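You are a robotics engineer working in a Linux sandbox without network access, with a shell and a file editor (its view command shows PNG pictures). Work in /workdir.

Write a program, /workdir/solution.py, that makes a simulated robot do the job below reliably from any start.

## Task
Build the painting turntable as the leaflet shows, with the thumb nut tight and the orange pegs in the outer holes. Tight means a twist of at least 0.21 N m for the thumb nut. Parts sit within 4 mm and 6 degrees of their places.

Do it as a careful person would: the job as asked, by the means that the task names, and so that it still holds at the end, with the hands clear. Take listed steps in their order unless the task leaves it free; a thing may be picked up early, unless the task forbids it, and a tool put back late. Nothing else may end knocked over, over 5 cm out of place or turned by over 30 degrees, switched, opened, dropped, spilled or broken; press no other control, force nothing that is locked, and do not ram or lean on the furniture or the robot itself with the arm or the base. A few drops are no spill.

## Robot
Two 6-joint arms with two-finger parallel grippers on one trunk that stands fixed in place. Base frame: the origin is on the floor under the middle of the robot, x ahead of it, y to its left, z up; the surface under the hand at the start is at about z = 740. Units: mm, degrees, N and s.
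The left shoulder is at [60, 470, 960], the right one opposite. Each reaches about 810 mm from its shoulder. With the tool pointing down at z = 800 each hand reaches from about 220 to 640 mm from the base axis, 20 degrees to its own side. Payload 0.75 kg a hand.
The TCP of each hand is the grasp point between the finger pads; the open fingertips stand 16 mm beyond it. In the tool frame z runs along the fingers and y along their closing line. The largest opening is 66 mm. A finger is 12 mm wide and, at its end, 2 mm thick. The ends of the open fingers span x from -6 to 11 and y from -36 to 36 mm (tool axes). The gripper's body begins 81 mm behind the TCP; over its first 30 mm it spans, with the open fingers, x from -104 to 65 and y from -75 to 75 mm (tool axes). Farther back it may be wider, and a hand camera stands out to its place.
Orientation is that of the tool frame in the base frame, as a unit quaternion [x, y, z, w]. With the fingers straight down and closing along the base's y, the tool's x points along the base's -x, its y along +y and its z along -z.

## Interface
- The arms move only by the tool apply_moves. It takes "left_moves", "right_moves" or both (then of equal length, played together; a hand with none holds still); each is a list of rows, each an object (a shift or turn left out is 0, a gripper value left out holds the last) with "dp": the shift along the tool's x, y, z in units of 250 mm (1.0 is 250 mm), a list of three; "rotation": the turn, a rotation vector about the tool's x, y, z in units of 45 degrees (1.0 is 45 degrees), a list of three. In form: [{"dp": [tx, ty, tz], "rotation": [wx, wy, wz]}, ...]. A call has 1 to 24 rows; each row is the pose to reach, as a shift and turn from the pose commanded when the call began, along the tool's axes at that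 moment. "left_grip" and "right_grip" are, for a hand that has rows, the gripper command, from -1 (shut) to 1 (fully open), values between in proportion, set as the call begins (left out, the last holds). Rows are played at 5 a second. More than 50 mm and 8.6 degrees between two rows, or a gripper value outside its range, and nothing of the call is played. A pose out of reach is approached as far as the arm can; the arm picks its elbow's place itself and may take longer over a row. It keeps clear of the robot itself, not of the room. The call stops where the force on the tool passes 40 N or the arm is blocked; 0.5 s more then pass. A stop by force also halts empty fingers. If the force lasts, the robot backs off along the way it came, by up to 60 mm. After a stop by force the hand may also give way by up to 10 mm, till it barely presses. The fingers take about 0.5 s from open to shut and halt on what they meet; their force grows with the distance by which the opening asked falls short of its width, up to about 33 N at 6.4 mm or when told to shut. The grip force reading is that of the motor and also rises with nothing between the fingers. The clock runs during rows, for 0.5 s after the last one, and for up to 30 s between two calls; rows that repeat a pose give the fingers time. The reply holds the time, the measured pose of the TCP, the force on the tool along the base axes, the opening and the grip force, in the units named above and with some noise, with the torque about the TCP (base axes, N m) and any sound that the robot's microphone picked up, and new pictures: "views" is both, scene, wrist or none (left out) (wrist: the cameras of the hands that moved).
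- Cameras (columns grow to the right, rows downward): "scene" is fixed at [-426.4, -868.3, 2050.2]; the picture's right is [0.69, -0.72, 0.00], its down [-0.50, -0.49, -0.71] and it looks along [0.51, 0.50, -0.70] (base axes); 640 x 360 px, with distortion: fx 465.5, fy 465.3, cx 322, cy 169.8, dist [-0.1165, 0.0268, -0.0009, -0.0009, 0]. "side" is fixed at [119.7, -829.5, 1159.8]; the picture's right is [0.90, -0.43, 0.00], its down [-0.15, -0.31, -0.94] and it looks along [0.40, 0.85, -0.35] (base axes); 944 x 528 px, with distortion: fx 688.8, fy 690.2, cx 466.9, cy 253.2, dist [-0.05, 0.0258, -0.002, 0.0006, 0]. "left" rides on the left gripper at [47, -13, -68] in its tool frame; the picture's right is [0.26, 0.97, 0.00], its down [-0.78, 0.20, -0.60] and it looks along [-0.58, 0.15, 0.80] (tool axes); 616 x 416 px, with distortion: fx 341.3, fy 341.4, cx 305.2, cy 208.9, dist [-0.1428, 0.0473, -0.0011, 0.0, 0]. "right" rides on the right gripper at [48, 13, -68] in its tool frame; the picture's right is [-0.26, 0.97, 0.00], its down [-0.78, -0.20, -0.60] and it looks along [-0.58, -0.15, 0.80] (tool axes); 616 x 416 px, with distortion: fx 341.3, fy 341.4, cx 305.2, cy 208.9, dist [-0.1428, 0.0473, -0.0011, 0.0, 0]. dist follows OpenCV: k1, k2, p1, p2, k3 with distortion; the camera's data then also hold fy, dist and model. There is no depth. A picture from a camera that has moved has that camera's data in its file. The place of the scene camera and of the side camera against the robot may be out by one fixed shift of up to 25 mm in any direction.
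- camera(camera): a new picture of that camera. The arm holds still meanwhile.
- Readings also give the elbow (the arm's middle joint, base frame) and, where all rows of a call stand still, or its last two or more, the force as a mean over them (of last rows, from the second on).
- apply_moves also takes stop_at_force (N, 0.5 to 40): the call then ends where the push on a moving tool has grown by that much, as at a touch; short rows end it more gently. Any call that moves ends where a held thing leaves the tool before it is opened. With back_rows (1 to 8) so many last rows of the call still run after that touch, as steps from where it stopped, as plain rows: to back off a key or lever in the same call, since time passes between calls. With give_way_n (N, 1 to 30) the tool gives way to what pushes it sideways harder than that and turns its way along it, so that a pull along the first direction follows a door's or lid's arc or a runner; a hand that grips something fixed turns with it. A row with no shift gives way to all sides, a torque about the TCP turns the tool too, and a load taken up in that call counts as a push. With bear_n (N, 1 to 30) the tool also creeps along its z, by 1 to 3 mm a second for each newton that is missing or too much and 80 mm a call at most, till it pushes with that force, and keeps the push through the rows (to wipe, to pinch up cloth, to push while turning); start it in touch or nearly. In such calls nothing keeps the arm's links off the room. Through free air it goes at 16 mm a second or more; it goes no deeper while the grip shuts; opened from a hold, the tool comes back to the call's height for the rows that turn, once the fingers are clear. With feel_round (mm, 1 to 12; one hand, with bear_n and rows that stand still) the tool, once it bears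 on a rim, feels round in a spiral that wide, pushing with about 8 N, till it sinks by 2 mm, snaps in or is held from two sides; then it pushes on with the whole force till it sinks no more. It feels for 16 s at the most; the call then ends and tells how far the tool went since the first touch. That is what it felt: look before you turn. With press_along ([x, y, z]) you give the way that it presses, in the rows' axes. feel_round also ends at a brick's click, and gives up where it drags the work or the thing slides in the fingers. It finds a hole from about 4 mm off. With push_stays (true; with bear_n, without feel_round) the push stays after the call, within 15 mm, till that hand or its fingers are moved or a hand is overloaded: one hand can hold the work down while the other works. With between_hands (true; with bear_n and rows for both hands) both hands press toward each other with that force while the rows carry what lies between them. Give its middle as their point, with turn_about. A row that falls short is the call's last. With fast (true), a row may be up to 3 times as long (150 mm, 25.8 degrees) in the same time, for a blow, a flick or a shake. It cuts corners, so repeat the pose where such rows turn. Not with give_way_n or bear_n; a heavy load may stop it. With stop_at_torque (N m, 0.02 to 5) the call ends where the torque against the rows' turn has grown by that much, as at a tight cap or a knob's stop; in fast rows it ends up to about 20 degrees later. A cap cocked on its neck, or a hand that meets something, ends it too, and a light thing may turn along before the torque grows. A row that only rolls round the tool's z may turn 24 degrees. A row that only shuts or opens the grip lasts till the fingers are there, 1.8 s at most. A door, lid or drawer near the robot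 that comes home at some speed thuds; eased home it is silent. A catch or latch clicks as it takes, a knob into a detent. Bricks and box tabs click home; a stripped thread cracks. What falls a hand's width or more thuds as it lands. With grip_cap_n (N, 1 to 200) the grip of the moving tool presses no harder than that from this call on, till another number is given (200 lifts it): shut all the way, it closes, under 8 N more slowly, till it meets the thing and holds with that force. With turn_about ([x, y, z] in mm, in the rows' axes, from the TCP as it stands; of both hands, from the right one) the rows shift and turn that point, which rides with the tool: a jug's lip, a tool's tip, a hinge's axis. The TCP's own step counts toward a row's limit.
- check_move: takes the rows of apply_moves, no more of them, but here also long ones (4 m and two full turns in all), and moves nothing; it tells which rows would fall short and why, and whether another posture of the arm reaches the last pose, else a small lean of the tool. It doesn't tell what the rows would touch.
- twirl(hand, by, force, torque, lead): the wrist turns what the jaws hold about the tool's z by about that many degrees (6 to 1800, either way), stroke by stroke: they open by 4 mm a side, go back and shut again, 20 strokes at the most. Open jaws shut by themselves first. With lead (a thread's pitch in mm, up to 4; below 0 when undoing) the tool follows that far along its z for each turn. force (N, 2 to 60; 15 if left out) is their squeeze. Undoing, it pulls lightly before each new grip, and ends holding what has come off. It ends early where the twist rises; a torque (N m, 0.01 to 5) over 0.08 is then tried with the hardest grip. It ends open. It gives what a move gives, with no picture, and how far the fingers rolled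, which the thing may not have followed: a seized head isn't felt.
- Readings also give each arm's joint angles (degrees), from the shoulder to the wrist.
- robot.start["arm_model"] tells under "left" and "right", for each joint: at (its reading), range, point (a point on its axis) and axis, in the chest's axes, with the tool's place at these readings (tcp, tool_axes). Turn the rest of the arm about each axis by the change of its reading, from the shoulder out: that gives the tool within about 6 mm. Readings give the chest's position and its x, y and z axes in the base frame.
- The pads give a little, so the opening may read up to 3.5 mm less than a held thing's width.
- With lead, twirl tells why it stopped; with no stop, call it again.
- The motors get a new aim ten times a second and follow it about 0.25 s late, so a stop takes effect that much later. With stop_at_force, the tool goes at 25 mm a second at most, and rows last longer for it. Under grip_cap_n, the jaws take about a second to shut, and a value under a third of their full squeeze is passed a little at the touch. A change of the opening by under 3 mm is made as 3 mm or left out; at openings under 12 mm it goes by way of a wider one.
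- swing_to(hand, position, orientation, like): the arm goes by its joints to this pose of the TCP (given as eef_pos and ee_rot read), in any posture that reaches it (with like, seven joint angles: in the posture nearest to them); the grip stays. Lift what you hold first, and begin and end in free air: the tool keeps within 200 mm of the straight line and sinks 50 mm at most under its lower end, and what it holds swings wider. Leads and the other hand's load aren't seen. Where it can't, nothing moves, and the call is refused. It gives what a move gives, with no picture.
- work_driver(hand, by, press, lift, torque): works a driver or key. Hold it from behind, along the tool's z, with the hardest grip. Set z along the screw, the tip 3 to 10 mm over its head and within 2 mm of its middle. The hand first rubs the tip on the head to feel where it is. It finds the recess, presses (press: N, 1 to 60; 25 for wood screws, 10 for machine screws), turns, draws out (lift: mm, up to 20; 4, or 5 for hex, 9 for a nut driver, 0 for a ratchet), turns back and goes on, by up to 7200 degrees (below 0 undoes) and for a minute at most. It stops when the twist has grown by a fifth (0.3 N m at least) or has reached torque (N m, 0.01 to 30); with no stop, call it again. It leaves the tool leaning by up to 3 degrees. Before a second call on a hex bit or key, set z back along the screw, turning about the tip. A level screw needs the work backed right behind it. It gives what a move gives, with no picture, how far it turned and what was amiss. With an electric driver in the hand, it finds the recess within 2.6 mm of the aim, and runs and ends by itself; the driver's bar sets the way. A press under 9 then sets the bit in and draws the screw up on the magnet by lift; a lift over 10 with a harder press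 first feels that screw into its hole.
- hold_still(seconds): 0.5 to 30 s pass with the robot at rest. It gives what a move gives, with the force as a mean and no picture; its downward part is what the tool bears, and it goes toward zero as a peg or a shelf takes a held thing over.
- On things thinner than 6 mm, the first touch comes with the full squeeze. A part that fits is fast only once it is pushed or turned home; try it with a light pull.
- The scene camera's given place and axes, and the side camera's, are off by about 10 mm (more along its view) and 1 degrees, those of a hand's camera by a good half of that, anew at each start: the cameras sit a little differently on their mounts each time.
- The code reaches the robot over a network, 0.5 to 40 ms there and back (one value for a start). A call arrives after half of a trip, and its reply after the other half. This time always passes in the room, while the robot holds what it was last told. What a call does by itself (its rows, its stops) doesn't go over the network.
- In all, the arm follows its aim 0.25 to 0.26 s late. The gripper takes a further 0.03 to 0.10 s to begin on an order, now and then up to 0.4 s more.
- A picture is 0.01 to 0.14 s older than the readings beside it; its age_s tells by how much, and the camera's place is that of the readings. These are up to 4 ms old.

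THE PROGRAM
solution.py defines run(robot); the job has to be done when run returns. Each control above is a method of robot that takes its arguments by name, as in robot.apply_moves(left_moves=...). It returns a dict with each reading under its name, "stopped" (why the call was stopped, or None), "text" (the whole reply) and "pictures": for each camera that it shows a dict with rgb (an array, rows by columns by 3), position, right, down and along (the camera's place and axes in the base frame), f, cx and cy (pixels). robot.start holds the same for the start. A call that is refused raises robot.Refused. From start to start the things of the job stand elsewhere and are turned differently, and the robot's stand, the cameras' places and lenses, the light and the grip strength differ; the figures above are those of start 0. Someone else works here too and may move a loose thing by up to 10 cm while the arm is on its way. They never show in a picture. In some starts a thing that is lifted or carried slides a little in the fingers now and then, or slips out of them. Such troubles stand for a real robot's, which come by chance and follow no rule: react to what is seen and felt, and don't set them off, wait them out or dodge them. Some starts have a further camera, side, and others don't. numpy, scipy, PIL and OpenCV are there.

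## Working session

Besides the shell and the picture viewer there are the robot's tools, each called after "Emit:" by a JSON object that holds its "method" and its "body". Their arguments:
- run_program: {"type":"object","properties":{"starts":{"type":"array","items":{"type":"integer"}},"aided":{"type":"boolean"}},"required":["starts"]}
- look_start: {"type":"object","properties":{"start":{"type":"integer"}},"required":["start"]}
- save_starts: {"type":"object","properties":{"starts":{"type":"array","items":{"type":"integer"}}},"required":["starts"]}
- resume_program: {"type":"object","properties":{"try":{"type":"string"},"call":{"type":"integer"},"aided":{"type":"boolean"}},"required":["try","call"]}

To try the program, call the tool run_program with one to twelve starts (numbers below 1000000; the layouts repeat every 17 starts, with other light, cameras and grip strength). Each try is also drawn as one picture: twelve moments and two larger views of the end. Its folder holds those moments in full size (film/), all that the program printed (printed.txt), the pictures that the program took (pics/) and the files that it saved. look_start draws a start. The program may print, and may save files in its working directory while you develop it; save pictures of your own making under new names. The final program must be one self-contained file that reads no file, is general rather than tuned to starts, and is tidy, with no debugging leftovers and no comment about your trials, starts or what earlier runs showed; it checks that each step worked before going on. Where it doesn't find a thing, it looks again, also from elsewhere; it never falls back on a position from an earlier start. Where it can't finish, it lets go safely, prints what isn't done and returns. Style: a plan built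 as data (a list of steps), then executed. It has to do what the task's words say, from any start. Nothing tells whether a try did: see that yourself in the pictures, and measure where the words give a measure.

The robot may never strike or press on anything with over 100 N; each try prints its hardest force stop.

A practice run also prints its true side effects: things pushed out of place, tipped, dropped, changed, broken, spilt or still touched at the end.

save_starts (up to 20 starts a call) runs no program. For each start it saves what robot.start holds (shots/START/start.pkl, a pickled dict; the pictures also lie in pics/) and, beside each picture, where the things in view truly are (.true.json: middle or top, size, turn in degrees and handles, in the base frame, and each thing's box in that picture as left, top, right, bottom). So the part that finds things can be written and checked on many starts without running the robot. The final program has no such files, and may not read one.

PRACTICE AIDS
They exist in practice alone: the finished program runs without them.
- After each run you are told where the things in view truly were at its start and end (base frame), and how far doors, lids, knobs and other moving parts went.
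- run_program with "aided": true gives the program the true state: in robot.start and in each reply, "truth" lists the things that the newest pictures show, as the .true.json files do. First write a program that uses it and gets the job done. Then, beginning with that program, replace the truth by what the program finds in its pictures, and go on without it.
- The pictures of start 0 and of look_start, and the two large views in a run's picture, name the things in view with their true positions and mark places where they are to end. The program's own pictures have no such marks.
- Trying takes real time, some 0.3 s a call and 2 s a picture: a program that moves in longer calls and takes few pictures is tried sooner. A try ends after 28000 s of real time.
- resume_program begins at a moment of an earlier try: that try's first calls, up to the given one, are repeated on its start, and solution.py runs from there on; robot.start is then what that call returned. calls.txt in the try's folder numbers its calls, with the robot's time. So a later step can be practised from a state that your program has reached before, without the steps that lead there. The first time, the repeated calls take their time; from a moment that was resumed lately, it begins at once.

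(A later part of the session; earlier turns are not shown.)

Emit:
{"method": "run_program", "body": {"starts": [172,173,174,175,176,177,178,179,180,181,182,183]}}

```text
start 172: the program ran to its end; ended at 2290 s after 1273 calls; force stops 0; side effects: none; picture: runs/077_start172/film.png
truly, at the start (base frame, mm): 
truly, at the end (base frame, mm): ball bearing middle [329.0, 48.0, 772.0], turned 88.0 degrees; turntable hub middle [328.0, 48.0, 801.0], turned 180.0 degrees; cross arm middle [328.0, 47.0, 809.0], turned -89.0 degrees; cross arm middle [328.0, 47.0, 809.0], turned 0.0 degrees; canvas peg middle [327.0, 119.0, 820.0], turned 24.0 degrees; grooved post middle [429.0, -52.0, 800.0], turned 90.0 degrees; splash panel middle [329.0, -52.0, 808.0], turned -180.0 degrees; canvas peg middle [330.0, -25.0, 820.0], turned -33.0 degrees; grooved post middle [428.0, 149.0, 800.0], turned -90.0 degrees; splash panel middle [429.0, 47.0, 808.0], turned -90.0 degrees; canvas peg middle [256.0, 47.0, 820.0], turned -5.0 degrees; grooved post middle [229.0, -52.0, 800.0], turned -89.0 degrees; splash panel middle [229.0, 47.0, 808.0], turned -90.0 degrees; canvas peg middle [400.0, 47.0, 820.0], turned -175.0 degrees; grooved post middle [228.0, 148.0, 800.0], turned 91.0 degrees; splash panel middle [329.0, 148.0, 808.0], turned -180.0 degrees
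The turntable is built.

start 173: the program ran to its end; ended at 2298 s after 1284 calls; force stops 0; side effects: none; picture: runs/077_start173/film.png
truly, at the start (base frame, mm): ball bearing middle [384.0, -469.0, 744.0], turned 37.0 degrees; turntable hub middle [537.0, -248.0, 764.0], turned -6.0 degrees; cross arm middle [554.0, -316.0, 746.0], turned -2.0 degrees; cross arm middle [610.0, -369.0, 746.0], turned -2.0 degrees; canvas peg middle [425.0, -310.0, 756.0], turned 44.0 degrees; grooved post middle [368.0, 333.0, 788.0], turned -104.0 degrees; splash panel middle [507.0, 270.0, 788.0], turned 15.0 degrees; canvas peg middle [548.0, -425.0, 763.0], turned -90.0 degrees; grooved post middle [584.0, 369.0, 788.0], turned -82.0 degrees; splash panel middle [517.0, 235.0, 788.0], turned 15.0 degrees; canvas peg middle [593.0, -426.0, 763.0], turned -90.0 degrees; grooved post middle [721.0, 258.0, 788.0], turned -94.0 degrees; splash panel middle [526.0, 201.0, 788.0], turned 15.0 degrees; canvas peg middle [558.0, -186.0, 756.0], turned 151.0 degrees; grooved post middle [785.0, 309.0, 788.0], turned -77.0 degrees; splash panel middle [536.0, 166.0, 788.0], turned 15.0 degrees
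truly, at the end (base frame, mm): ball bearing middle [333.0, 10.0, 772.0], turned 5.0 degrees; turntable hub middle [332.0, 10.0, 801.0], turned 0.0 degrees; cross arm middle [332.0, 9.0, 809.0], turned 91.0 degrees; cross arm middle [332.0, 9.0, 809.0], turned 0.0 degrees; canvas peg middle [331.0, 81.0, 820.0], turned -95.0 degrees; grooved post middle [434.0, -90.0, 800.0], turned -90.0 degrees; splash panel middle [335.0, -90.0, 808.0], turned 0.0 degrees; canvas peg middle [334.0, -63.0, 820.0], turned -52.0 degrees; grooved post middle [234.0, -92.0, 800.0], turned -179.0 degrees; splash panel middle [434.0, 10.0, 808.0], turned -89.0 degrees; canvas peg middle [260.0, 9.0, 820.0], turned -52.0 degrees; grooved post middle [432.0, 111.0, 800.0], turned -179.0 degrees; splash panel middle [234.0, 7.0, 808.0], turned -89.0 degrees; canvas peg middle [404.0, 9.0, 820.0], turned 166.0 degrees; grooved post middle [232.0, 108.0, 800.0], turned -90.0 degrees; splash panel middle [333.0, 109.0, 808.0], turned -179.0 degrees
Trouble in the step "start the thumb nut": a place is out of the reach of the right arm
The turntable is built.

start 174: the program ran to its end; ended at 2323 s after 1264 calls; force stops 0; side effects: none; picture: runs/077_start174/film.png
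truly, at the start (base frame, mm): ball bearing middle [288.0, -122.0, 744.0], turned 82.0 degrees; turntable hub middle [613.0, -492.0, 764.0], turned -126.0 degrees; cross arm middle [485.0, -211.0, 746.0], turned 2.0 degrees; cross arm middle [571.0, -277.0, 746.0], turned -10.0 degrees; canvas peg middle [431.0, -376.0, 756.0], turned -69.0 degrees; grooved post middle [473.0, 398.0, 788.0], turned -79.0 degrees; splash panel middle [490.0, 286.0, 788.0], turned 0.0 degrees; canvas peg middle [571.0, -336.0, 749.0], turned -170.0 degrees; grooved post middle [447.0, 337.0, 788.0], turned -90.0 degrees; splash panel middle [490.0, 250.0, 788.0], turned 0.0 degrees; canvas peg middle [700.0, -221.0, 756.0], turned -45.0 degrees; grooved post middle [701.0, 337.0, 788.0], turned -69.0 degrees; splash panel middle [491.0, 214.0, 788.0], turned 0.0 degrees; canvas peg middle [755.0, -328.0, 756.0], turned 135.0 degrees; grooved post middle [545.0, 433.0, 788.0], turned -126.0 degrees; splash panel middle [491.0, 178.0, 788.0], turned 0.0 degrees
truly, at the end (base frame, mm): ball bearing middle [330.0, 34.0, 772.0], turned -25.0 degrees; turntable hub middle [330.0, 33.0, 801.0], turned -2.0 degrees; cross arm middle [330.0, 33.0, 809.0], turned 89.0 degrees; cross arm middle [330.0, 33.0, 809.0], turned -2.0 degrees; canvas peg middle [330.0, 104.0, 820.0], turned 152.0 degrees; grooved post middle [226.0, -63.0, 800.0], turned 88.0 degrees; splash panel middle [327.0, -67.0, 808.0], turned 178.0 degrees; canvas peg middle [329.0, -39.0, 820.0], turned 169.0 degrees; grooved post middle [426.0, -70.0, 800.0], turned 88.0 degrees; splash panel middle [431.0, 29.0, 808.0], turned 88.0 degrees; canvas peg middle [258.0, 35.0, 820.0], turned -53.0 degrees; grooved post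 middle [234.0, 137.0, 800.0], turned -92.0 degrees; splash panel middle [231.0, 36.0, 808.0], turned -92.0 degrees; canvas peg middle [402.0, 30.0, 820.0], turned -131.0 degrees; grooved post middle [434.0, 130.0, 800.0], turned 178.0 degrees; splash panel middle [335.0, 133.0, 808.0], turned -2.0 degrees
The turntable is built.

start 175: the program ran to its end; ended at 2327 s after 1275 calls; force stops 0; side effects: none; picture: runs/077_start175/film.png
truly, at the start (base frame, mm): ball bearing middle [398.0, 79.0, 744.0], turned 139.0 degrees; turntable hub middle [290.0, -99.0, 764.0], turned -37.0 degrees; cross arm middle [452.0, -211.0, 746.0], turned -19.0 degrees; cross arm middle [681.0, -298.0, 746.0], turned -15.0 degrees; canvas peg middle [411.0, -319.0, 756.0], turned 104.0 degrees; grooved post middle [458.0, 406.0, 788.0], turned -81.0 degrees; splash panel middle [472.0, 308.0, 788.0], turned 11.0 degrees; canvas peg middle [418.0, -372.0, 756.0], turned -11.0 degrees; grooved post middle [624.0, 318.0, 788.0], turned -72.0 degrees; splash panel middle [478.0, 273.0, 788.0], turned 11.0 degrees; canvas peg middle [549.0, -140.0, 756.0], turned -7.0 degrees; grooved post middle [659.0, 256.0, 788.0], turned -86.0 degrees; splash panel middle [485.0, 237.0, 788.0], turned 11.0 degrees; canvas peg middle [637.0, -160.0, 756.0], turned -155.0 degrees; grooved post middle [654.0, 419.0, 788.0], turned -106.0 degrees; splash panel middle [492.0, 202.0, 788.0], turned 11.0 degrees
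truly, at the end (base frame, mm): ball bearing middle [327.0, 51.0, 772.0], turned -163.0 degrees; turntable hub middle [327.0, 51.0, 801.0], turned -180.0 degrees; cross arm middle [327.0, 50.0, 809.0], turned 91.0 degrees; cross arm middle [326.0, 50.0, 809.0], turned 0.0 degrees; canvas peg middle [328.0, -22.0, 820.0], turned 125.0 degrees; grooved post middle [428.0, -48.0, 800.0], turned -89.0 degrees; splash panel middle [329.0, -50.0, 808.0], turned -179.0 degrees; canvas peg middle [325.0, 122.0, 820.0], turned -81.0 degrees; grooved post middle [228.0, -51.0, 800.0], turned -89.0 degrees; splash panel middle [427.0, 51.0, 808.0], turned -89.0 degrees; canvas peg middle [255.0, 50.0, 820.0], turned 24.0 degrees; grooved post middle [226.0, 149.0, 800.0], turned 91.0 degrees; splash panel middle [228.0, 48.0, 808.0], turned -89.0 degrees; canvas peg middle [398.0, 50.0, 820.0], turned -139.0 degrees; grooved post middle [426.0, 152.0, 800.0], turned 1.0 degrees; splash panel middle [326.0, 150.0, 808.0], turned 1.0 degrees
The turntable is built.

start 176: the program ran to its end; ended at 2318 s after 1285 calls; force stops 0; side effects: none; picture: runs/077_start176/film.png
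truly, at the start (base frame, mm): 
truly, at the end (base frame, mm): ball bearing middle [334.0, 47.0, 772.0], turned 163.0 degrees; turntable hub middle [333.0, 47.0, 801.0], turned -1.0 degrees; cross arm middle [333.0, 46.0, 809.0], turned -89.0 degrees; cross arm middle [333.0, 46.0, 809.0], turned 0.0 degrees; canvas peg middle [334.0, -26.0, 820.0], turned 3.0 degrees; grooved post middle [434.0, 146.0, 800.0], turned -90.0 degrees; splash panel middle [334.0, -54.0, 808.0], turned 0.0 degrees; canvas peg middle [332.0, 118.0, 820.0], turned -114.0 degrees; grooved post middle [433.0, -54.0, 800.0], turned -90.0 degrees; splash panel middle [434.0, 46.0, 808.0], turned -90.0 degrees; canvas peg middle [405.0, 46.0, 820.0], turned -67.0 degrees; grooved post middle [233.0, -54.0, 800.0], turned 180.0 degrees; splash panel middle [234.0, 45.0, 808.0], turned -90.0 degrees; canvas peg middle [261.0, 47.0, 820.0], turned -97.0 degrees; grooved post middle [234.0, 146.0, 800.0], turned 90.0 degrees; splash panel middle [335.0, 146.0, 808.0], turned 180.0 degrees
Trouble in the step "fit the upper cross arm": the cross arm was not where it had been
The turntable is built.

start 177: the program ran to its end; ended at 2417 s after 1306 calls; force stops 0; side effects: none; picture: runs/077_start177/film.png
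truly, at the start (base frame, mm): 
truly, at the end (base frame, mm): ball bearing middle [328.0, 36.0, 772.0], turned 9.0 degrees; turntable hub middle [327.0, 37.0, 801.0], turned -91.0 degrees; cross arm middle [327.0, 36.0, 809.0], turned -89.0 degrees; cross arm middle [327.0, 36.0, 809.0], turned -1.0 degrees; canvas peg middle [326.0, 108.0, 820.0], turned 81.0 degrees; grooved post middle [428.0, 135.0, 800.0], turned 0.0 degrees; splash panel middle [328.0, -64.0, 808.0], turned 180.0 degrees; canvas peg middle [328.0, -36.0, 820.0], turned -51.0 degrees; grooved post middle [427.0, -64.0, 800.0], turned -1.0 degrees; splash panel middle [428.0, 35.0, 808.0], turned -90.0 degrees; canvas peg middle [400.0, 35.0, 820.0], turned 42.0 degrees; grooved post middle [227.0, -63.0, 800.0], turned 89.0 degrees; splash panel middle [228.0, 37.0, 808.0], turned -90.0 degrees; canvas peg middle [255.0, 37.0, 820.0], turned 60.0 degrees; grooved post middle [228.0, 137.0, 800.0], turned -90.0 degrees; splash panel middle [329.0, 136.0, 808.0], turned -1.0 degrees
The turntable is built.

start 178: the program ran to its end; ended at 2318 s after 1277 calls; force stops 0; side effects: none; picture: runs/077_start178/film.png
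truly, at the start (base frame, mm): 
truly, at the end (base frame, mm): ball bearing middle [324.0, 46.0, 772.0], turned 50.0 degrees; turntable hub middle [323.0, 45.0, 801.0], turned 174.0 degrees; cross arm middle [323.0, 44.0, 809.0], turned -94.0 degrees; cross arm middle [323.0, 45.0, 809.0], turned -6.0 degrees; canvas peg middle [329.0, 116.0, 820.0], turned -118.0 degrees; grooved post middle [414.0, -64.0, 800.0], turned 84.0 degrees; splash panel middle [315.0, -55.0, 808.0], turned 174.0 degrees; canvas peg middle [251.0, 52.0, 820.0], turned 98.0 degrees; grooved post middle [215.0, -45.0, 800.0], turned 175.0 degrees; splash panel middle [424.0, 35.0, 808.0], turned -95.0 degrees; canvas peg middle [318.0, -27.0, 820.0], turned -30.0 degrees; grooved post middle [433.0, 136.0, 800.0], turned 84.0 degrees; splash panel middle [225.0, 54.0, 808.0], turned -95.0 degrees; canvas peg middle [395.0, 38.0, 820.0], turned -8.0 degrees; grooved post middle [234.0, 154.0, 800.0], turned 175.0 degrees; splash panel middle [334.0, 145.0, 808.0], turned -6.0 degrees
The turntable is built.

start 179: the program ran to its end; ended at 1619 s after 893 calls; force stops 0; side effects: spin peg is still touched; picture: runs/077_start179/film.png
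truly, at the start (base frame, mm): ball bearing middle [311.0, -164.0, 744.0], turned 114.0 degrees; turntable hub middle [333.0, -82.0, 764.0], turned -73.0 degrees; cross arm middle [614.0, -211.0, 746.0], turned 34.0 degrees; cross arm middle [543.0, -306.0, 746.0], turned 4.0 degrees; canvas peg middle [381.0, -346.0, 756.0], turned -3.0 degrees; grooved post middle [422.0, 382.0, 788.0], turned -67.0 degrees; splash panel middle [468.0, 285.0, 788.0], turned 2.0 degrees; canvas peg middle [529.0, -364.0, 749.0], turned 6.0 degrees; grooved post middle [617.0, 316.0, 788.0], turned -111.0 degrees; splash panel middle [469.0, 249.0, 788.0], turned 2.0 degrees; canvas peg middle [637.0, -383.0, 749.0], turned 165.0 degrees; grooved post middle [700.0, 269.0, 788.0], turned -57.0 degrees; splash panel middle [471.0, 213.0, 788.0], turned 2.0 degrees; canvas peg middle [736.0, -231.0, 756.0], turned -67.0 degrees; grooved post middle [672.0, 425.0, 788.0], turned -93.0 degrees; splash panel middle [472.0, 177.0, 788.0], turned 2.0 degrees
truly, at the end (base frame, mm): ball bearing middle [334.0, 30.0, 772.0], turned -18.0 degrees; turntable hub middle [334.0, 30.0, 801.0], turned 97.0 degrees; cross arm middle [334.0, 29.0, 809.0], turned 99.0 degrees; cross arm middle [334.0, 29.0, 809.0], turned 7.0 degrees; canvas peg middle [323.0, 100.0, 820.0], turned -104.0 degrees; grooved post middle [422.0, 382.0, 788.0], turned -67.0 degrees; splash panel middle [468.0, 285.0, 788.0], turned 2.0 degrees; canvas peg middle [346.0, -42.0, 820.0], turned 18.0 degrees; grooved post middle [617.0, 316.0, 788.0], turned -111.0 degrees; splash panel middle [469.0, 249.0, 788.0], turned 2.0 degrees; canvas peg middle [263.0, 20.0, 820.0], turned -96.0 degrees; grooved post middle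 [700.0, 269.0, 788.0], turned -57.0 degrees; splash panel middle [471.0, 213.0, 788.0], turned 2.0 degrees; canvas peg middle [244.0, -440.0, 1013.0], turned 6.0 degrees; grooved post middle [672.0, 425.0, 788.0], turned -93.0 degrees; splash panel middle [472.0, 177.0, 788.0], turned 2.0 degrees
Trouble in the step "fit the upper cross arm": the cross arm was not where it had been
Trouble in the step "fit peg 4": the peg was not where it had been
Trouble in the step "fit peg 4": the peg cannot be brought to its place
Trouble in the step "fit peg 4": the peg cannot be brought to its place
Trouble in the step "fit peg 4": the peg cannot be brought to its place
Trouble in the step "fit peg 4": the peg cannot be brought to its place
The right hand is not clear: the peg cannot be brought to its place
Not done: fit peg 4; square the cross with the base; fit post 1; fit post 2; fit post 3; fit post 4; fit panel 1; fit panel 2; fit panel 3; fit panel 4; look the turntable over

start 180: the program ran to its end; ended at 2575 s after 1410 calls; force stops 0; side effects: none; picture: runs/077_start180/film.png
truly, at the start (base frame, mm): 
truly, at the end (base frame, mm): ball bearing middle [332.0, 45.0, 772.0], turned -94.0 degrees; turntable hub middle [332.0, 45.0, 801.0], turned -96.0 degrees; cross arm middle [332.0, 44.0, 809.0], turned 86.0 degrees; cross arm middle [332.0, 45.0, 809.0], turned -5.0 degrees; canvas peg middle [338.0, 116.0, 820.0], turned -171.0 degrees; grooved post middle [421.0, -65.0, 800.0], turned 84.0 degrees; splash panel middle [322.0, -55.0, 808.0], turned -6.0 degrees; canvas peg middle [326.0, -28.0, 820.0], turned -136.0 degrees; grooved post middle [222.0, -44.0, 800.0], turned -96.0 degrees; splash panel middle [432.0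, 34.0, 808.0], turned -96.0 degrees; canvas peg middle [260.0, 51.0, 820.0], turned -40.0 degrees; grooved post middle [443.0, 134.0, 800.0], turned -96.0 degrees; splash panel middle [234.0, 55.0, 808.0], turned -96.0 degrees; canvas peg middle [403.0, 38.0, 820.0], turned -154.0 degrees; grooved post middle [244.0, 156.0, 800.0], turned -5.0 degrees; splash panel middle [344.0, 145.0, 808.0], turned 174.0 degrees
Trouble in the step "fit the hub": the hub was not where it had been
Trouble in the step "fit the hub": the hub was not where it had been
Trouble in the step "fit the hub": the hub was not where it had been
The turntable is built.

start 181: the program ran to its end; ended at 2235 s after 1250 calls; force stops 0; side effects: none; picture: runs/077_start181/film.png
truly, at the start (base frame, mm): 
truly, at the end (base frame, mm): ball bearing middle [336.0, 45.0, 772.0], turned 7.0 degrees; turntable hub middle [336.0, 45.0, 801.0], turned 85.0 degrees; cross arm middle [336.0, 44.0, 809.0], turned 87.0 degrees; cross arm middle [336.0, 44.0, 809.0], turned 175.0 degrees; canvas peg middle [340.0, 116.0, 820.0], turned 170.0 degrees; grooved post middle [426.0, -64.0, 800.0], turned 85.0 degrees; splash panel middle [236.0, 53.0, 808.0], turned -95.0 degrees; canvas peg middle [331.0, -28.0, 820.0], turned -88.0 degrees; grooved post middle [227.0, -46.0, 800.0], turned -95.0 degrees; splash panel middle [328.0, -55.0, 808.0], turned -5.0 degrees; canvas peg middle [264.0, 51.0, 820.0], turned -63.0 degrees; grooved post middle [444.0, 135.0, 800.0], turned -95.0 degrees; splash panel middle [436.0, 35.0, 808.0], turned -95.0 degrees; canvas peg middle [407.0, 38.0, 820.0], turned 100.0 degrees; grooved post middle [245.0, 154.0, 800.0], turned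 85.0 degrees; splash panel middle [346.0, 144.0, 808.0], turned 175.0 degrees
The turntable is built.

start 182: the program ran to its end; ended at 2294 s after 1289 calls; force stops 0; side effects: none; picture: runs/077_start182/film.png
truly, at the start (base frame, mm): ball bearing middle [573.0, -480.0, 744.0], turned 76.0 degrees; turntable hub middle [381.0, -58.0, 764.0], turned -10.0 degrees; cross arm middle [410.0, -261.0, 746.0], turned 2.0 degrees; cross arm middle [607.0, -292.0, 746.0], turned 26.0 degrees; canvas peg middle [298.0, -71.0, 756.0], turned -95.0 degrees; grooved post middle [398.0, 323.0, 788.0], turned -71.0 degrees; splash panel middle [584.0, 297.0, 788.0], turned -15.0 degrees; canvas peg middle [461.0, -412.0, 763.0], turned -88.0 degrees; grooved post middle [498.0, 406.0, 788.0], turned -122.0 degrees; splash panel middle [574.0, 262.0, 788.0], turned -15.0 degrees; canvas peg middle [506.0, -410.0, 763.0], turned -88.0 degrees; grooved post middle [727.0, 326.0, 788.0], turned -121.0 degrees; splash panel middle [565.0, 227.0, 788.0], turned -15.0 degrees; canvas peg middle [660.0, -444.0, 756.0], turned 113.0 degrees; grooved post middle [728.0, 381.0, 788.0], turned -58.0 degrees; splash panel middle [555.0, 193.0, 788.0], turned -15.0 degrees
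truly, at the end (base frame, mm): ball bearing middle [329.0, 45.0, 772.0], turned 69.0 degrees; turntable hub middle [328.0, 44.0, 801.0], turned 175.0 degrees; cross arm middle [328.0, 44.0, 809.0], turned 86.0 degrees; cross arm middle [328.0, 44.0, 809.0], turned -5.0 degrees; canvas peg middle [333.0, 115.0, 820.0], turned 71.0 degrees; grooved post middle [420.0, -64.0, 800.0], turned -95.0 degrees; splash panel middle [321.0, -56.0, 808.0], turned -5.0 degrees; canvas peg middle [323.0, -28.0, 820.0], turned -58.0 degrees; grooved post middle [221.0, -47.0, 800.0], turned -95.0 degrees; splash panel middle [429.0, 35.0, 808.0], turned -95.0 degrees; canvas peg middle [256.0, 50.0, 820.0], turned -43.0 degrees; grooved post middle [237.0, 152.0, 800.0], turned -95.0 degrees; splash panel middle [229.0, 52.0, 808.0], turned -95.0 degrees; canvas peg middle [400.0, 38.0, 820.0], turned 117.0 degrees; grooved post middle [437.0, 135.0, 800.0], turned -95.0 degrees; splash panel middle [338.0, 143.0, 808.0], turned -5.0 degrees
The turntable is built.

start 183: the program ran to its end; ended at 2425 s after 1334 calls; force stops 0; side effects: none; picture: runs/077_start183/film.png
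truly, at the start (base frame, mm): ball bearing middle [632.0, -272.0, 744.0], turned -168.0 degrees; turntable hub middle [331.0, -176.0, 764.0], turned -155.0 degrees; cross arm middle [501.0, -176.0, 746.0], turned 166.0 degrees; cross arm middle [571.0, -327.0, 746.0], turned 6.0 degrees; canvas peg middle [422.0, -450.0, 756.0], turned 109.0 degrees; grooved post middle [516.0, 436.0, 788.0], turned -107.0 degrees; splash panel middle [468.0, 295.0, 788.0], turned -9.0 degrees; canvas peg middle [539.0, -415.0, 763.0], turned -81.0 degrees; grooved post middle [598.0, 271.0, 788.0], turned -82.0 degrees; splash panel middle [463.0, 260.0, 788.0], turned -9.0 degrees; canvas peg middle [627.0, -155.0, 756.0], turned -114.0 degrees; grooved post middle [553.0, 362.0, 788.0], turned -80.0 degrees; splash panel middle [457.0, 224.0, 788.0], turned -9.0 degrees; canvas peg middle [643.0, -349.0, 749.0], turned 11.0 degrees; grooved post middle [793.0, 334.0, 788.0], turned -52.0 degrees; splash panel middle [452.0, 189.0, 788.0], turned -9.0 degrees
truly, at the end (base frame, mm): ball bearing middle [330.0, 46.0, 772.0], turned -124.0 degrees; turntable hub middle [330.0, 46.0, 801.0], turned -95.0 degrees; cross arm middle [330.0, 45.0, 809.0], turned -93.0 degrees; cross arm middle [330.0, 46.0, 809.0], turned -5.0 degrees; canvas peg middle [334.0, 117.0, 820.0], turned -36.0 degrees; grooved post middle [422.0, -63.0, 800.0], turned 85.0 degrees; splash panel middle [323.0, -55.0, 808.0], turned 175.0 degrees; canvas peg middle [326.0, -26.0, 820.0], turned -47.0 degrees; grooved post middle [439.0, 137.0, 800.0], turned 175.0 degrees; splash panel middle [431.0, 36.0, 808.0], turned -95.0 degrees; canvas peg middle [258.0, 52.0, 820.0], turned -57.0 degrees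; grooved post middle [222.0, -46.0, 800.0], turned -95.0 degrees; splash panel middle [231.0, 53.0, 808.0], turned -95.0 degrees; canvas peg middle [402.0, 39.0, 820.0], turned -26.0 degrees; grooved post middle [239.0, 154.0, 800.0], turned -95.0 degrees; splash panel middle [340.0, 145.0, 808.0], turned -5.0 degrees
Trouble in the step "fit the lower cross arm": the right arm was stopped
The turntable is built.
```

```bash
cd /workdir && cp solution.py tmp/solution_v13.py; ls runs/077_start179 | head; cat runs/077_start179/printed.txt; tail -n 70 runs/077_start179/calls.txt | cut -c1-200
```

```text
calls.txt
film
film.png
pics
printed.txt
solution.py
Trouble in the step "fit the upper cross arm": the cross arm was not where it had been
Trouble in the step "fit peg 4": the peg was not where it had been
Trouble in the step "fit peg 4": the peg cannot be brought to its place
Trouble in the step "fit peg 4": the peg cannot be brought to its place
Trouble in the step "fit peg 4": the peg cannot be brought to its place
Trouble in the step "fit peg 4": the peg cannot be brought to its place
The right hand is not clear: the peg cannot be brought to its place
Not done: fit peg 4; square the cross with the base; fit post 1; fit post 2; fit post 3; fit post 4; fit panel 1; fit panel 2; fit panel 3; fit panel 4; look the turntable over
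824 1468.5 s apply_moves
825 1469.8 s apply_moves
826 1471.0 s apply_moves
827 1472.1 s apply_moves
828 1472.8 s apply_moves
829 1477.3 s apply_moves
830 1478.7 s apply_moves
831 1486.0 s apply_moves
832 1487.3 s apply_moves
833 1488.0 s apply_moves
834 1497.6 s apply_moves
835 1501.2 s apply_moves
836 1502.0 s apply_moves
837 1503.0 s apply_moves
838 1504.3 s apply_moves
839 1505.5 s apply_moves
840 1506.2 s apply_moves
841 1507.3 s apply_moves
842 1508.3 s apply_moves
843 1511.9 s apply_moves
844 1512.7 s apply_moves
845 1514.8 s apply_moves
846 1515.5 s apply_moves
847 1517.7 s apply_moves
848 1518.4 s apply_moves
849 1520.5 s apply_moves
850 1521.2 s apply_moves
851 1523.4 s apply_moves
852 1524.1 s apply_moves
853 1526.1 s apply_moves
854 1526.9 s apply_moves
855 1528.7 s apply_moves
856 1529.5 s apply_moves
857 1531.7 s apply_moves
858 1534.5 s apply_moves
859 1535.3 s apply_moves
860 1566.4 s apply_moves
861 1570.7 s apply_moves
862 1571.4 s apply_moves
863 1573.7 s apply_moves
864 1575.6 s apply_moves
865 1577.7 s apply_moves
866 1578.5 s apply_moves
867 1579.8 s apply_moves
868 1582.2 s apply_moves
869 1583.5 s apply_moves
870 1585.0 s apply_moves
871 1586.2 s apply_moves
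872 1587.5 s apply_moves
873 1588.3 s apply_moves
874 1590.4 s apply_moves
875 1591.5 s apply_moves
876 1592.8 s apply_moves
877 1593.6 s apply_moves
878 1596.2 s apply_moves
879 1597.3 s apply_moves
880 1598.5 s apply_moves
881 1599.2 s apply_moves
882 1601.8 s apply_moves
883 1602.9 s apply_moves
884 1604.1 s apply_moves
885 1604.8 s apply_moves
886 1607.2 s apply_moves
887 1608.3 s apply_moves
888 1609.4 s apply_moves
889 1610.2 s apply_moves
890 1612.2 s apply_moves
891 1613.4 s apply_moves
892 1614.3 s apply_moves
893 1618.6 s apply_moves
```

View /workdir/runs/077_start179/film.png

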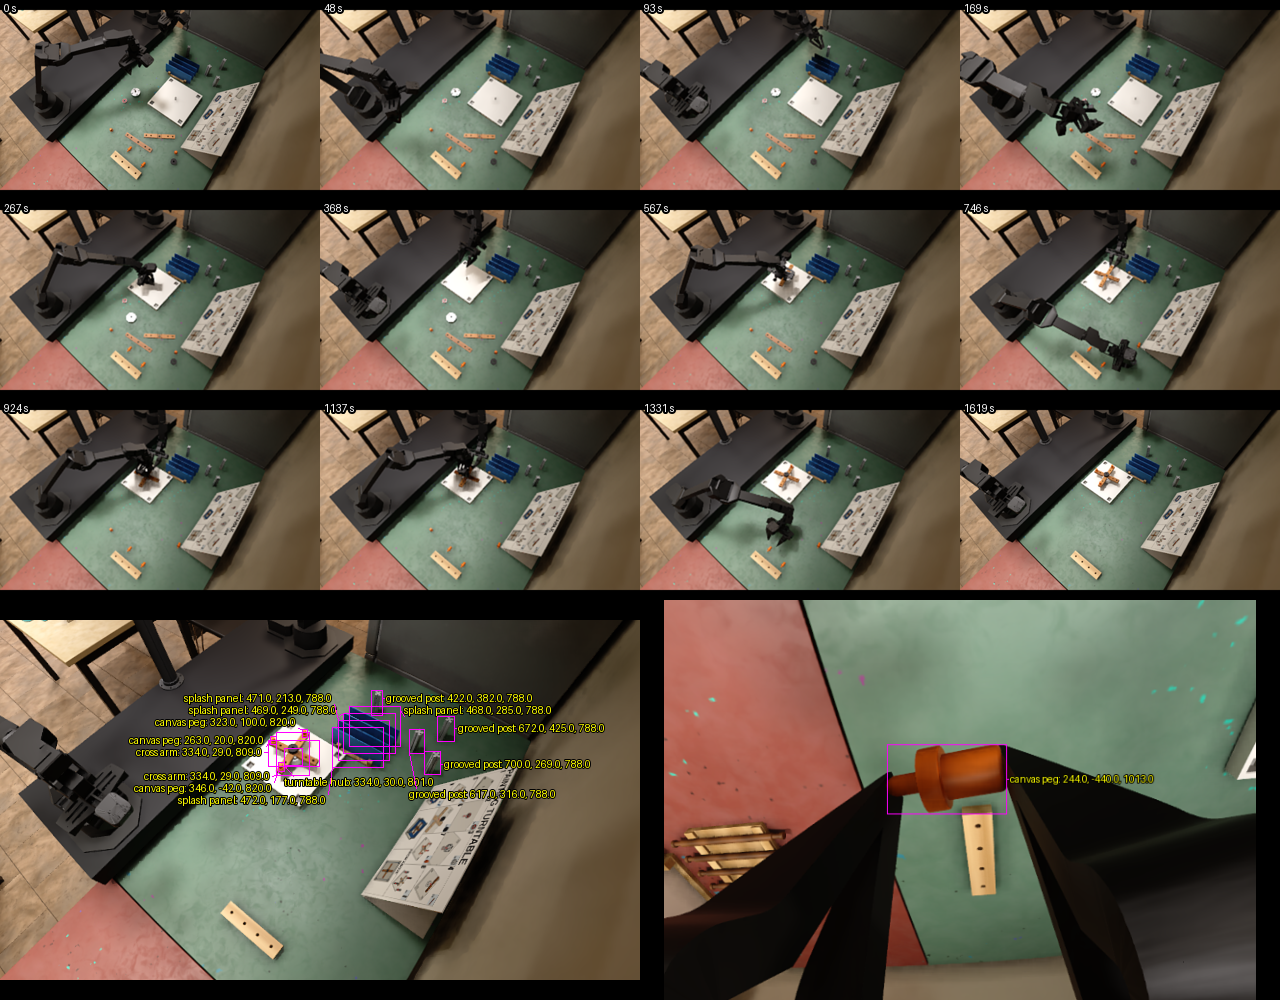

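```bash
cd /workdir && ls src; ls runs/077_start179/pics | grep -v json | tail -n 40 | tr '\n' ' '; grep -n "cannot be brought" src/*.py; grep -n "^def \|^class \|^    def " src/*.py | cut -c1-150
```

```text
a_geometry.py
b_arm.py
c_shapes.py
d_picture.py
e_calibration.py
f_finding.py
g_handling.py
h_building.py
i_fitting.py
j_plan.py
822_right.png 826_left.png 828_right.png 829_left.png 833_right.png 834_left.png 837_right.png 838_left.png 840_left.png 845_right.png 849_right.png 854_right.png 858_right.png 865_right.png 869_left.png 871_right.png 872_left.png 877_right.png 878_left.png 881_right.png 882_left.png 884_left.png 889_right.png 895_right.png 898_right.png 906_right.png 908_right.png 910_right.png 912_right.png 914_right.png 916_right.png 918_right.png 921_right.png 925_right.png 929_right.png 936_right.png 940_right.png 944_right.png 948_right.png 952_right.png src/g_handling.py:330:            raise Trouble('the %s cannot be brought to its place' % thing.shape.name)
src/a_geometry.py:25:class Trouble(Exception):
src/a_geometry.py:31:def shift(x=0.0, y=0.0, z=0.0):
src/a_geometry.py:37:def turn(axis, degrees):
src/a_geometry.py:46:def motion(step):
src/a_geometry.py:53:def step_of(pose):
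src/a_geometry.py:58:def put(pose, points):
src/a_geometry.py:62:def at(pose):
src/a_geometry.py:66:def unit(vectors):
src/a_geometry.py:71:def bearing_of(vector):
src/a_geometry.py:75:def yaw_of(pose):
src/a_geometry.py:79:def lean_of(pose):
src/a_geometry.py:83:def wrap(degrees, period=360.0):
src/a_geometry.py:87:def lifted(pose, height):
src/a_geometry.py:91:def level(pose, height):
src/a_geometry.py:96:def apart(one, other):
src/a_geometry.py:101:def between(start, end, share):
src/a_geometry.py:106:def spread(half, step):
src/b_arm.py:18:class Arm:
src/b_arm.py:25:    def __init__(self, robot, side):
src/b_arm.py:39:    def chain(self, joints):
src/b_arm.py:46:    def solve(self, pose):
src/b_arm.py:62:    def pose_at(self, joints):
src/b_arm.py:65:    def joints_for(self, pose, slack=0.0):
src/b_arm.py:74:    def at_ease(self, pose):
src/b_arm.py:80:    def pose(self):
src/b_arm.py:84:    def hand(self):
src/b_arm.py:87:    def read(self, reply):
src/b_arm.py:95:    def play(self, commands, **options):
src/b_arm.py:108:    def rows_to(self, start, end, pace):
src/b_arm.py:118:    def aim(self, goal, noticed):
src/b_arm.py:124:    def follow(self, waypoints, paces):
src/b_arm.py:135:    def needed(self, pose):
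src/b_arm.py:141:    def yielding(self, force):
src/b_arm.py:147:    def learn(self, share):
src/b_arm.py:151:    def steer(self, pose, learn=0.0, force=(0, 0, 0), pace=6.0):
src/b_arm.py:158:    def peck(self, pose, clear=0.0, learn=0.0):
src/b_arm.py:173:    def dip(self, pose):
src/b_arm.py:178:    def sink(self, pose, heights):
src/b_arm.py:185:    def roll(self, angle):
src/b_arm.py:191:    def relax(self):
src/b_arm.py:196:    def miss(self, pose, point=TIP):
src/b_arm.py:199:    def settle(self, pose, within=0.6, point=TIP):
src/b_arm.py:206:    def grip(self, width):
src/b_arm.py:209:    def look(self):
src/c_shapes.py:9:def solid(corners):
src/c_shapes.py:15:def cuboid(xs, ys, zs):
src/c_shapes.py:19:def ring(radius, z, count, x=0.0, y=0.0):
src/c_shapes.py:24:def distance_to(solids, points):
src/c_shapes.py:29:class Shape:
src/c_shapes.py:32:    def __init__(self, name, colour=None, spacing=2.0):
src/c_shapes.py:40:    def body(self, corners):
src/c_shapes.py:44:    def samples(self, a, b, weight):
src/c_shapes.py:50:    def line(self, a, b, weight=1.0):
src/c_shapes.py:53:    def loop(self, corners, weight=1.0):
src/c_shapes.py:57:    def rectangle(self, xs, ys, z, weight=1.0):
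src/c_shapes.py:60:    def circle(self, radius, z, x=0.0, y=0.0, weight=1.0):
src/c_shapes.py:66:    def block(self, xs, ys, zs, top=1.0, sides=0.5, bottom=0.5):
src/c_shapes.py:73:    def drum(self, radius, zs, top=1.0, sides=1.0, bottom=1.0):
src/c_shapes.py:79:    def paint(self, *points):
src/c_shapes.py:82:    def join(self, other, pose):
src/c_shapes.py:88:    def outline(self, eye):
src/c_shapes.py:100:    def span_at(self, pose):
src/c_shapes.py:105:    def solids_at(self, pose):
src/c_shapes.py:108:    def points_at(self, pose):
src/c_shapes.py:111:    def gap_to(self, points):
src/c_shapes.py:128:def base_shape():
src/c_shapes.py:139:def bearing_shape():
src/c_shapes.py:148:def hub_shape():
src/c_shapes.py:159:def cross_arm_shape():
src/c_shapes.py:181:def notch_shape():
src/c_shapes.py:189:def nut_shape():
src/c_shapes.py:202:def peg_shape():
src/c_shapes.py:212:def strip_shape():
src/c_shapes.py:221:def post_shape():
src/c_shapes.py:235:def panel_shape():
src/c_shapes.py:251:def leaflet_shape():
src/c_shapes.py:260:def block_shape(name, xs, ys, zs, spacing):
src/c_shapes.py:266:def finger_pieces(width, side):
src/c_shapes.py:275:def fingertips_shape(width):
src/c_shapes.py:287:def hand_shape(width):
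src/d_picture.py:18:def camera_pose(picture):
src/d_picture.py:25:def sample(image, pixels):
src/d_picture.py:31:def cover(mask, pixels):
src/d_picture.py:36:class Picture:
src/d_picture.py:39:    def __init__(self, arm):
src/d_picture.py:48:    def place(self, hide_fingers=True):
src/d_picture.py:60:    def project(self, points, reach=2.0):
src/d_picture.py:71:    def scale(self, point):
src/d_picture.py:75:    def in_view(self, points):
src/d_picture.py:78:    def unblocked(self, points, solids):
src/d_picture.py:91:    def mixed(self):
src/d_picture.py:95:    def grain(self, blur):
src/d_picture.py:106:    def colour(self, name):
src/d_picture.py:118:    def edge_near(self, pixels, normals, reach):
src/d_picture.py:136:class Sight:
src/d_picture.py:139:    def __init__(self, picture, shape, pose, others=NO_SOLIDS):
src/d_picture.py:151:    def trace(self, points, pose, pivot):
src/d_picture.py:159:    def trace_edges(self, pose, pivot):
src/d_picture.py:164:    def sharpness(self, pose, frame):
src/d_picture.py:174:class Fit:
src/d_picture.py:181:    def good(self, match=0.5, seen=0.2, tint=0.4):
src/d_picture.py:184:    def sure(self, seen):
src/d_picture.py:189:def grid(**halves):
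src/d_picture.py:196:def seek(shape, poses, pictures, steps, fineness, others=NO_SOLIDS, pivot=None):
src/d_picture.py:223:def refine(views, pose, doubt, others=NO_SOLIDS, pivot=None, reach=2.0, expected=None):
src/e_calibration.py:5:def carried(pose):
src/e_calibration.py:12:class Calibration:
src/e_calibration.py:19:    def __init__(self, arms):
src/e_calibration.py:27:    def new_place(self, pose):
src/e_calibration.py:34:    def knows_base(self):
src/e_calibration.py:37:    def base(self, place=-1, values=None):
src/e_calibration.py:41:    def note(self, key, picture, place, fit, stray):
src/e_calibration.py:49:    def see_fingers(self, pictures):
src/e_calibration.py:70:    def see_base(self, picture, swing):
src/e_calibration.py:91:    def agrees(self, picture):
src/e_calibration.py:95:    def see_white(self, pictures):
src/e_calibration.py:103:    def settings(self, values):
src/e_calibration.py:108:    def misses(self, values):
src/e_calibration.py:118:    def solve(self):
src/f_finding.py:5:def turns(period, step):
src/f_finding.py:10:class Kind:
src/f_finding.py:62:class Thing:
src/f_finding.py:68:    def kind(self):
src/f_finding.py:72:    def middle(self):
src/f_finding.py:76:def joined(things):
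src/f_finding.py:84:class Bench:
src/f_finding.py:87:    def __init__(self):
src/f_finding.py:91:    def loose(self, shape):
src/f_finding.py:94:    def fitted(self, shape):
src/f_finding.py:98:    def add_fitted(self, thing, pose):
src/f_finding.py:103:    def move_base(self, pose):
src/f_finding.py:109:    def spin(self, degrees):
src/f_finding.py:115:    def turning(self):
src/f_finding.py:118:    def standing(self):
src/f_finding.py:121:    def solids(self, *without):
src/f_finding.py:126:    def clearance(self, shape, pose, without=(), further=()):
src/f_finding.py:143:def patch_filter(patch, yaw):
src/f_finding.py:154:def candidates(kind, pictures, known):
src/f_finding.py:187:def best_views(shape, pose, pictures, others, count=4):
src/f_finding.py:188:    def worth(picture):
src/f_finding.py:197:def examine(shape, stances, pictures, others, half, swing=4.0, doubt=RESTING):
src/f_finding.py:199:    def steps(pose, half, swing, fineness):
src/f_finding.py:216:def side_up(pose, pictures, others):
src/f_finding.py:224:def find(kind, pictures, bench):
src/f_finding.py:252:def find_leaflet(pictures, bench):
src/g_handling.py:13:def hold_at(spot, tilt):
src/g_handling.py:19:def view_pose(arm, point, azimuth, slant, distance, roll, pitch=0.0):
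src/g_handling.py:27:class Load:
src/g_handling.py:35:class Grasp:
src/g_handling.py:42:class Hands:
src/g_handling.py:45:    def __init__(self, robot):
src/g_handling.py:49:    def other(self, arm):
src/g_handling.py:54:    def bodies(self, arm, pose):
src/g_handling.py:59:    def hiding(self, arm, *without):
src/g_handling.py:65:    def room(self, arm, pose, further=()):
src/g_handling.py:73:    def raised(self, arm, pose, height):
src/g_handling.py:86:    def routes(self, arm, pose):
src/g_handling.py:95:    def travel(self, arm, pose):
src/g_handling.py:119:    def rest_pose(self, arm):
src/g_handling.py:123:    def park(self, arm):
src/g_handling.py:127:    def use(self, side):
src/g_handling.py:132:    def stay(self, arm):
src/g_handling.py:137:    def dismiss(self, arm):
src/g_handling.py:142:    def suits(self, arm, pose):
src/g_handling.py:145:    def views_of(self, arm, point, distance):
src/g_handling.py:155:    def lookout(self, arm, tool, clear):
src/g_handling.py:160:    def look_from(self, arm, pose):
src/g_handling.py:166:    def rate(self, arm, tool, width, without, rise=HOVER):
src/g_handling.py:188:    def cheapest(self, arm, tools, width, without, rise=HOVER):
src/g_handling.py:192:    def choose_grasp(self, arm, thing, places, tilts=TILTS, rise=HOVER, grips=None):
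src/g_handling.py:209:    def missing(self, side):
src/g_handling.py:213:    def survey(self, arm):
src/g_handling.py:232:    def see_again(self, thing, pictures, half, yaws=AS_IS):
src/g_handling.py:242:    def lose(self, thing):
src/g_handling.py:249:    def take(self, arm, thing, places, *how):
src/g_handling.py:279:    def rise(self, arm, height):
src/g_handling.py:287:    def see_load(self, arm, pictures):
src/g_handling.py:317:    def let_go(self, arm, opening):
src/g_handling.py:325:    def best_place(self, arm, places, rise=HOVER):
src/g_handling.py:333:    def set_down(self, arm, places):
src/h_building.py:16:class Preparer(Hands):
src/h_building.py:19:    def __init__(self, robot):
src/h_building.py:27:    def look_at_base(self, arm, views, swings):
src/h_building.py:51:    def calibrate(self):
src/h_building.py:66:    def find_parts(self):
src/h_building.py:78:    def see_work(self, picture, half, seen=0.25):
src/h_building.py:92:    def see_cross(self, picture, swing, others, offset=np.eye(4)):
src/h_building.py:105:    def look_at_work(self, arm):
src/h_building.py:119:    def way_gap(self, thing, way):
src/h_building.py:124:    def plan_way(self):
src/h_building.py:137:    def free_places(self, arm, thing):
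src/h_building.py:154:    def rake(self, arm, thing):
src/h_building.py:183:    def move_aside(self, arm, thing, places):
src/h_building.py:192:    def clear_way(self):
src/h_building.py:204:    def take_pin(self, arm, way):
src/h_building.py:224:    def drag(self, arm, way):
src/h_building.py:246:    def draw_base(self):
src/h_building.py:261:    def measure_base(self):
src/i_fitting.py:16:class Seat:
src/i_fitting.py:26:class Builder(Preparer):
src/i_fitting.py:31:    def host_of(self, seat):
src/i_fitting.py:34:    def posts_of(self, seat):
src/i_fitting.py:38:    def place_of(self, seat):
src/i_fitting.py:47:    def fetch(self, arm, seat):
src/i_fitting.py:68:    def offset_of(self, things, picture, others, place, offset=np.eye(4), half=4.0, doubt=STANDING):
src/i_fitting.py:82:    def landmarks(self, seat):
src/i_fitting.py:85:    def see_host(self, arm, seat, picture):
src/i_fitting.py:99:    def start_watch(self, holder, seat, place):
src/i_fitting.py:124:    def watched(self, arm):
src/i_fitting.py:132:    def line_up(self, arm, seat, same):
src/i_fitting.py:142:    def peg_is_in(self, arm, seat):
src/i_fitting.py:160:    def misfit(self, arm, place):
src/i_fitting.py:165:    def height(self, arm, place):
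src/i_fitting.py:168:    def enter(self, arm, seat, place):
src/i_fitting.py:181:    def lower(self, arm, seat, place):
src/i_fitting.py:195:    def insert(self, arm, seat, same):
src/i_fitting.py:206:    def seems_seated(self, thing, picture):
src/i_fitting.py:217:    def check_seated(self, arm, thing):
src/i_fitting.py:224:    def fit(self, seat):
src/i_fitting.py:243:    def look_at_posts(self, arm, posts):
src/i_fitting.py:260:    def turn_cross(self, yaw, within):
src/i_fitting.py:284:    def square_cross(self):
src/i_fitting.py:287:    def hold_cross(self):
src/i_fitting.py:304:    def free_cross(self):
src/i_fitting.py:309:    def measure_cross(self):
src/i_fitting.py:319:    def stroke_start(self, arm, tools):
src/i_fitting.py:323:    def cross_at_rest(self, arm):
src/i_fitting.py:334:    def nut_holds(self, arm):
src/i_fitting.py:348:    def start_nut(self, seat):
src/i_fitting.py:369:    def straddle(self, arm, tool):
src/i_fitting.py:382:    def stroke(self, arm, tool):
src/i_fitting.py:401:    def nut_is_down(self, arm, nut):
src/i_fitting.py:417:    def tighten_nut(self, seat):
src/i_fitting.py:434:    def inspect(self):
src/i_fitting.py:447:    def free_hand(self, arm):
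src/i_fitting.py:465:    def recover(self):
src/i_fitting.py:474:    def carry_out(self, step):
src/i_fitting.py:488:    def stand_clear(self):
src/j_plan.py:41:def run(robot):
```

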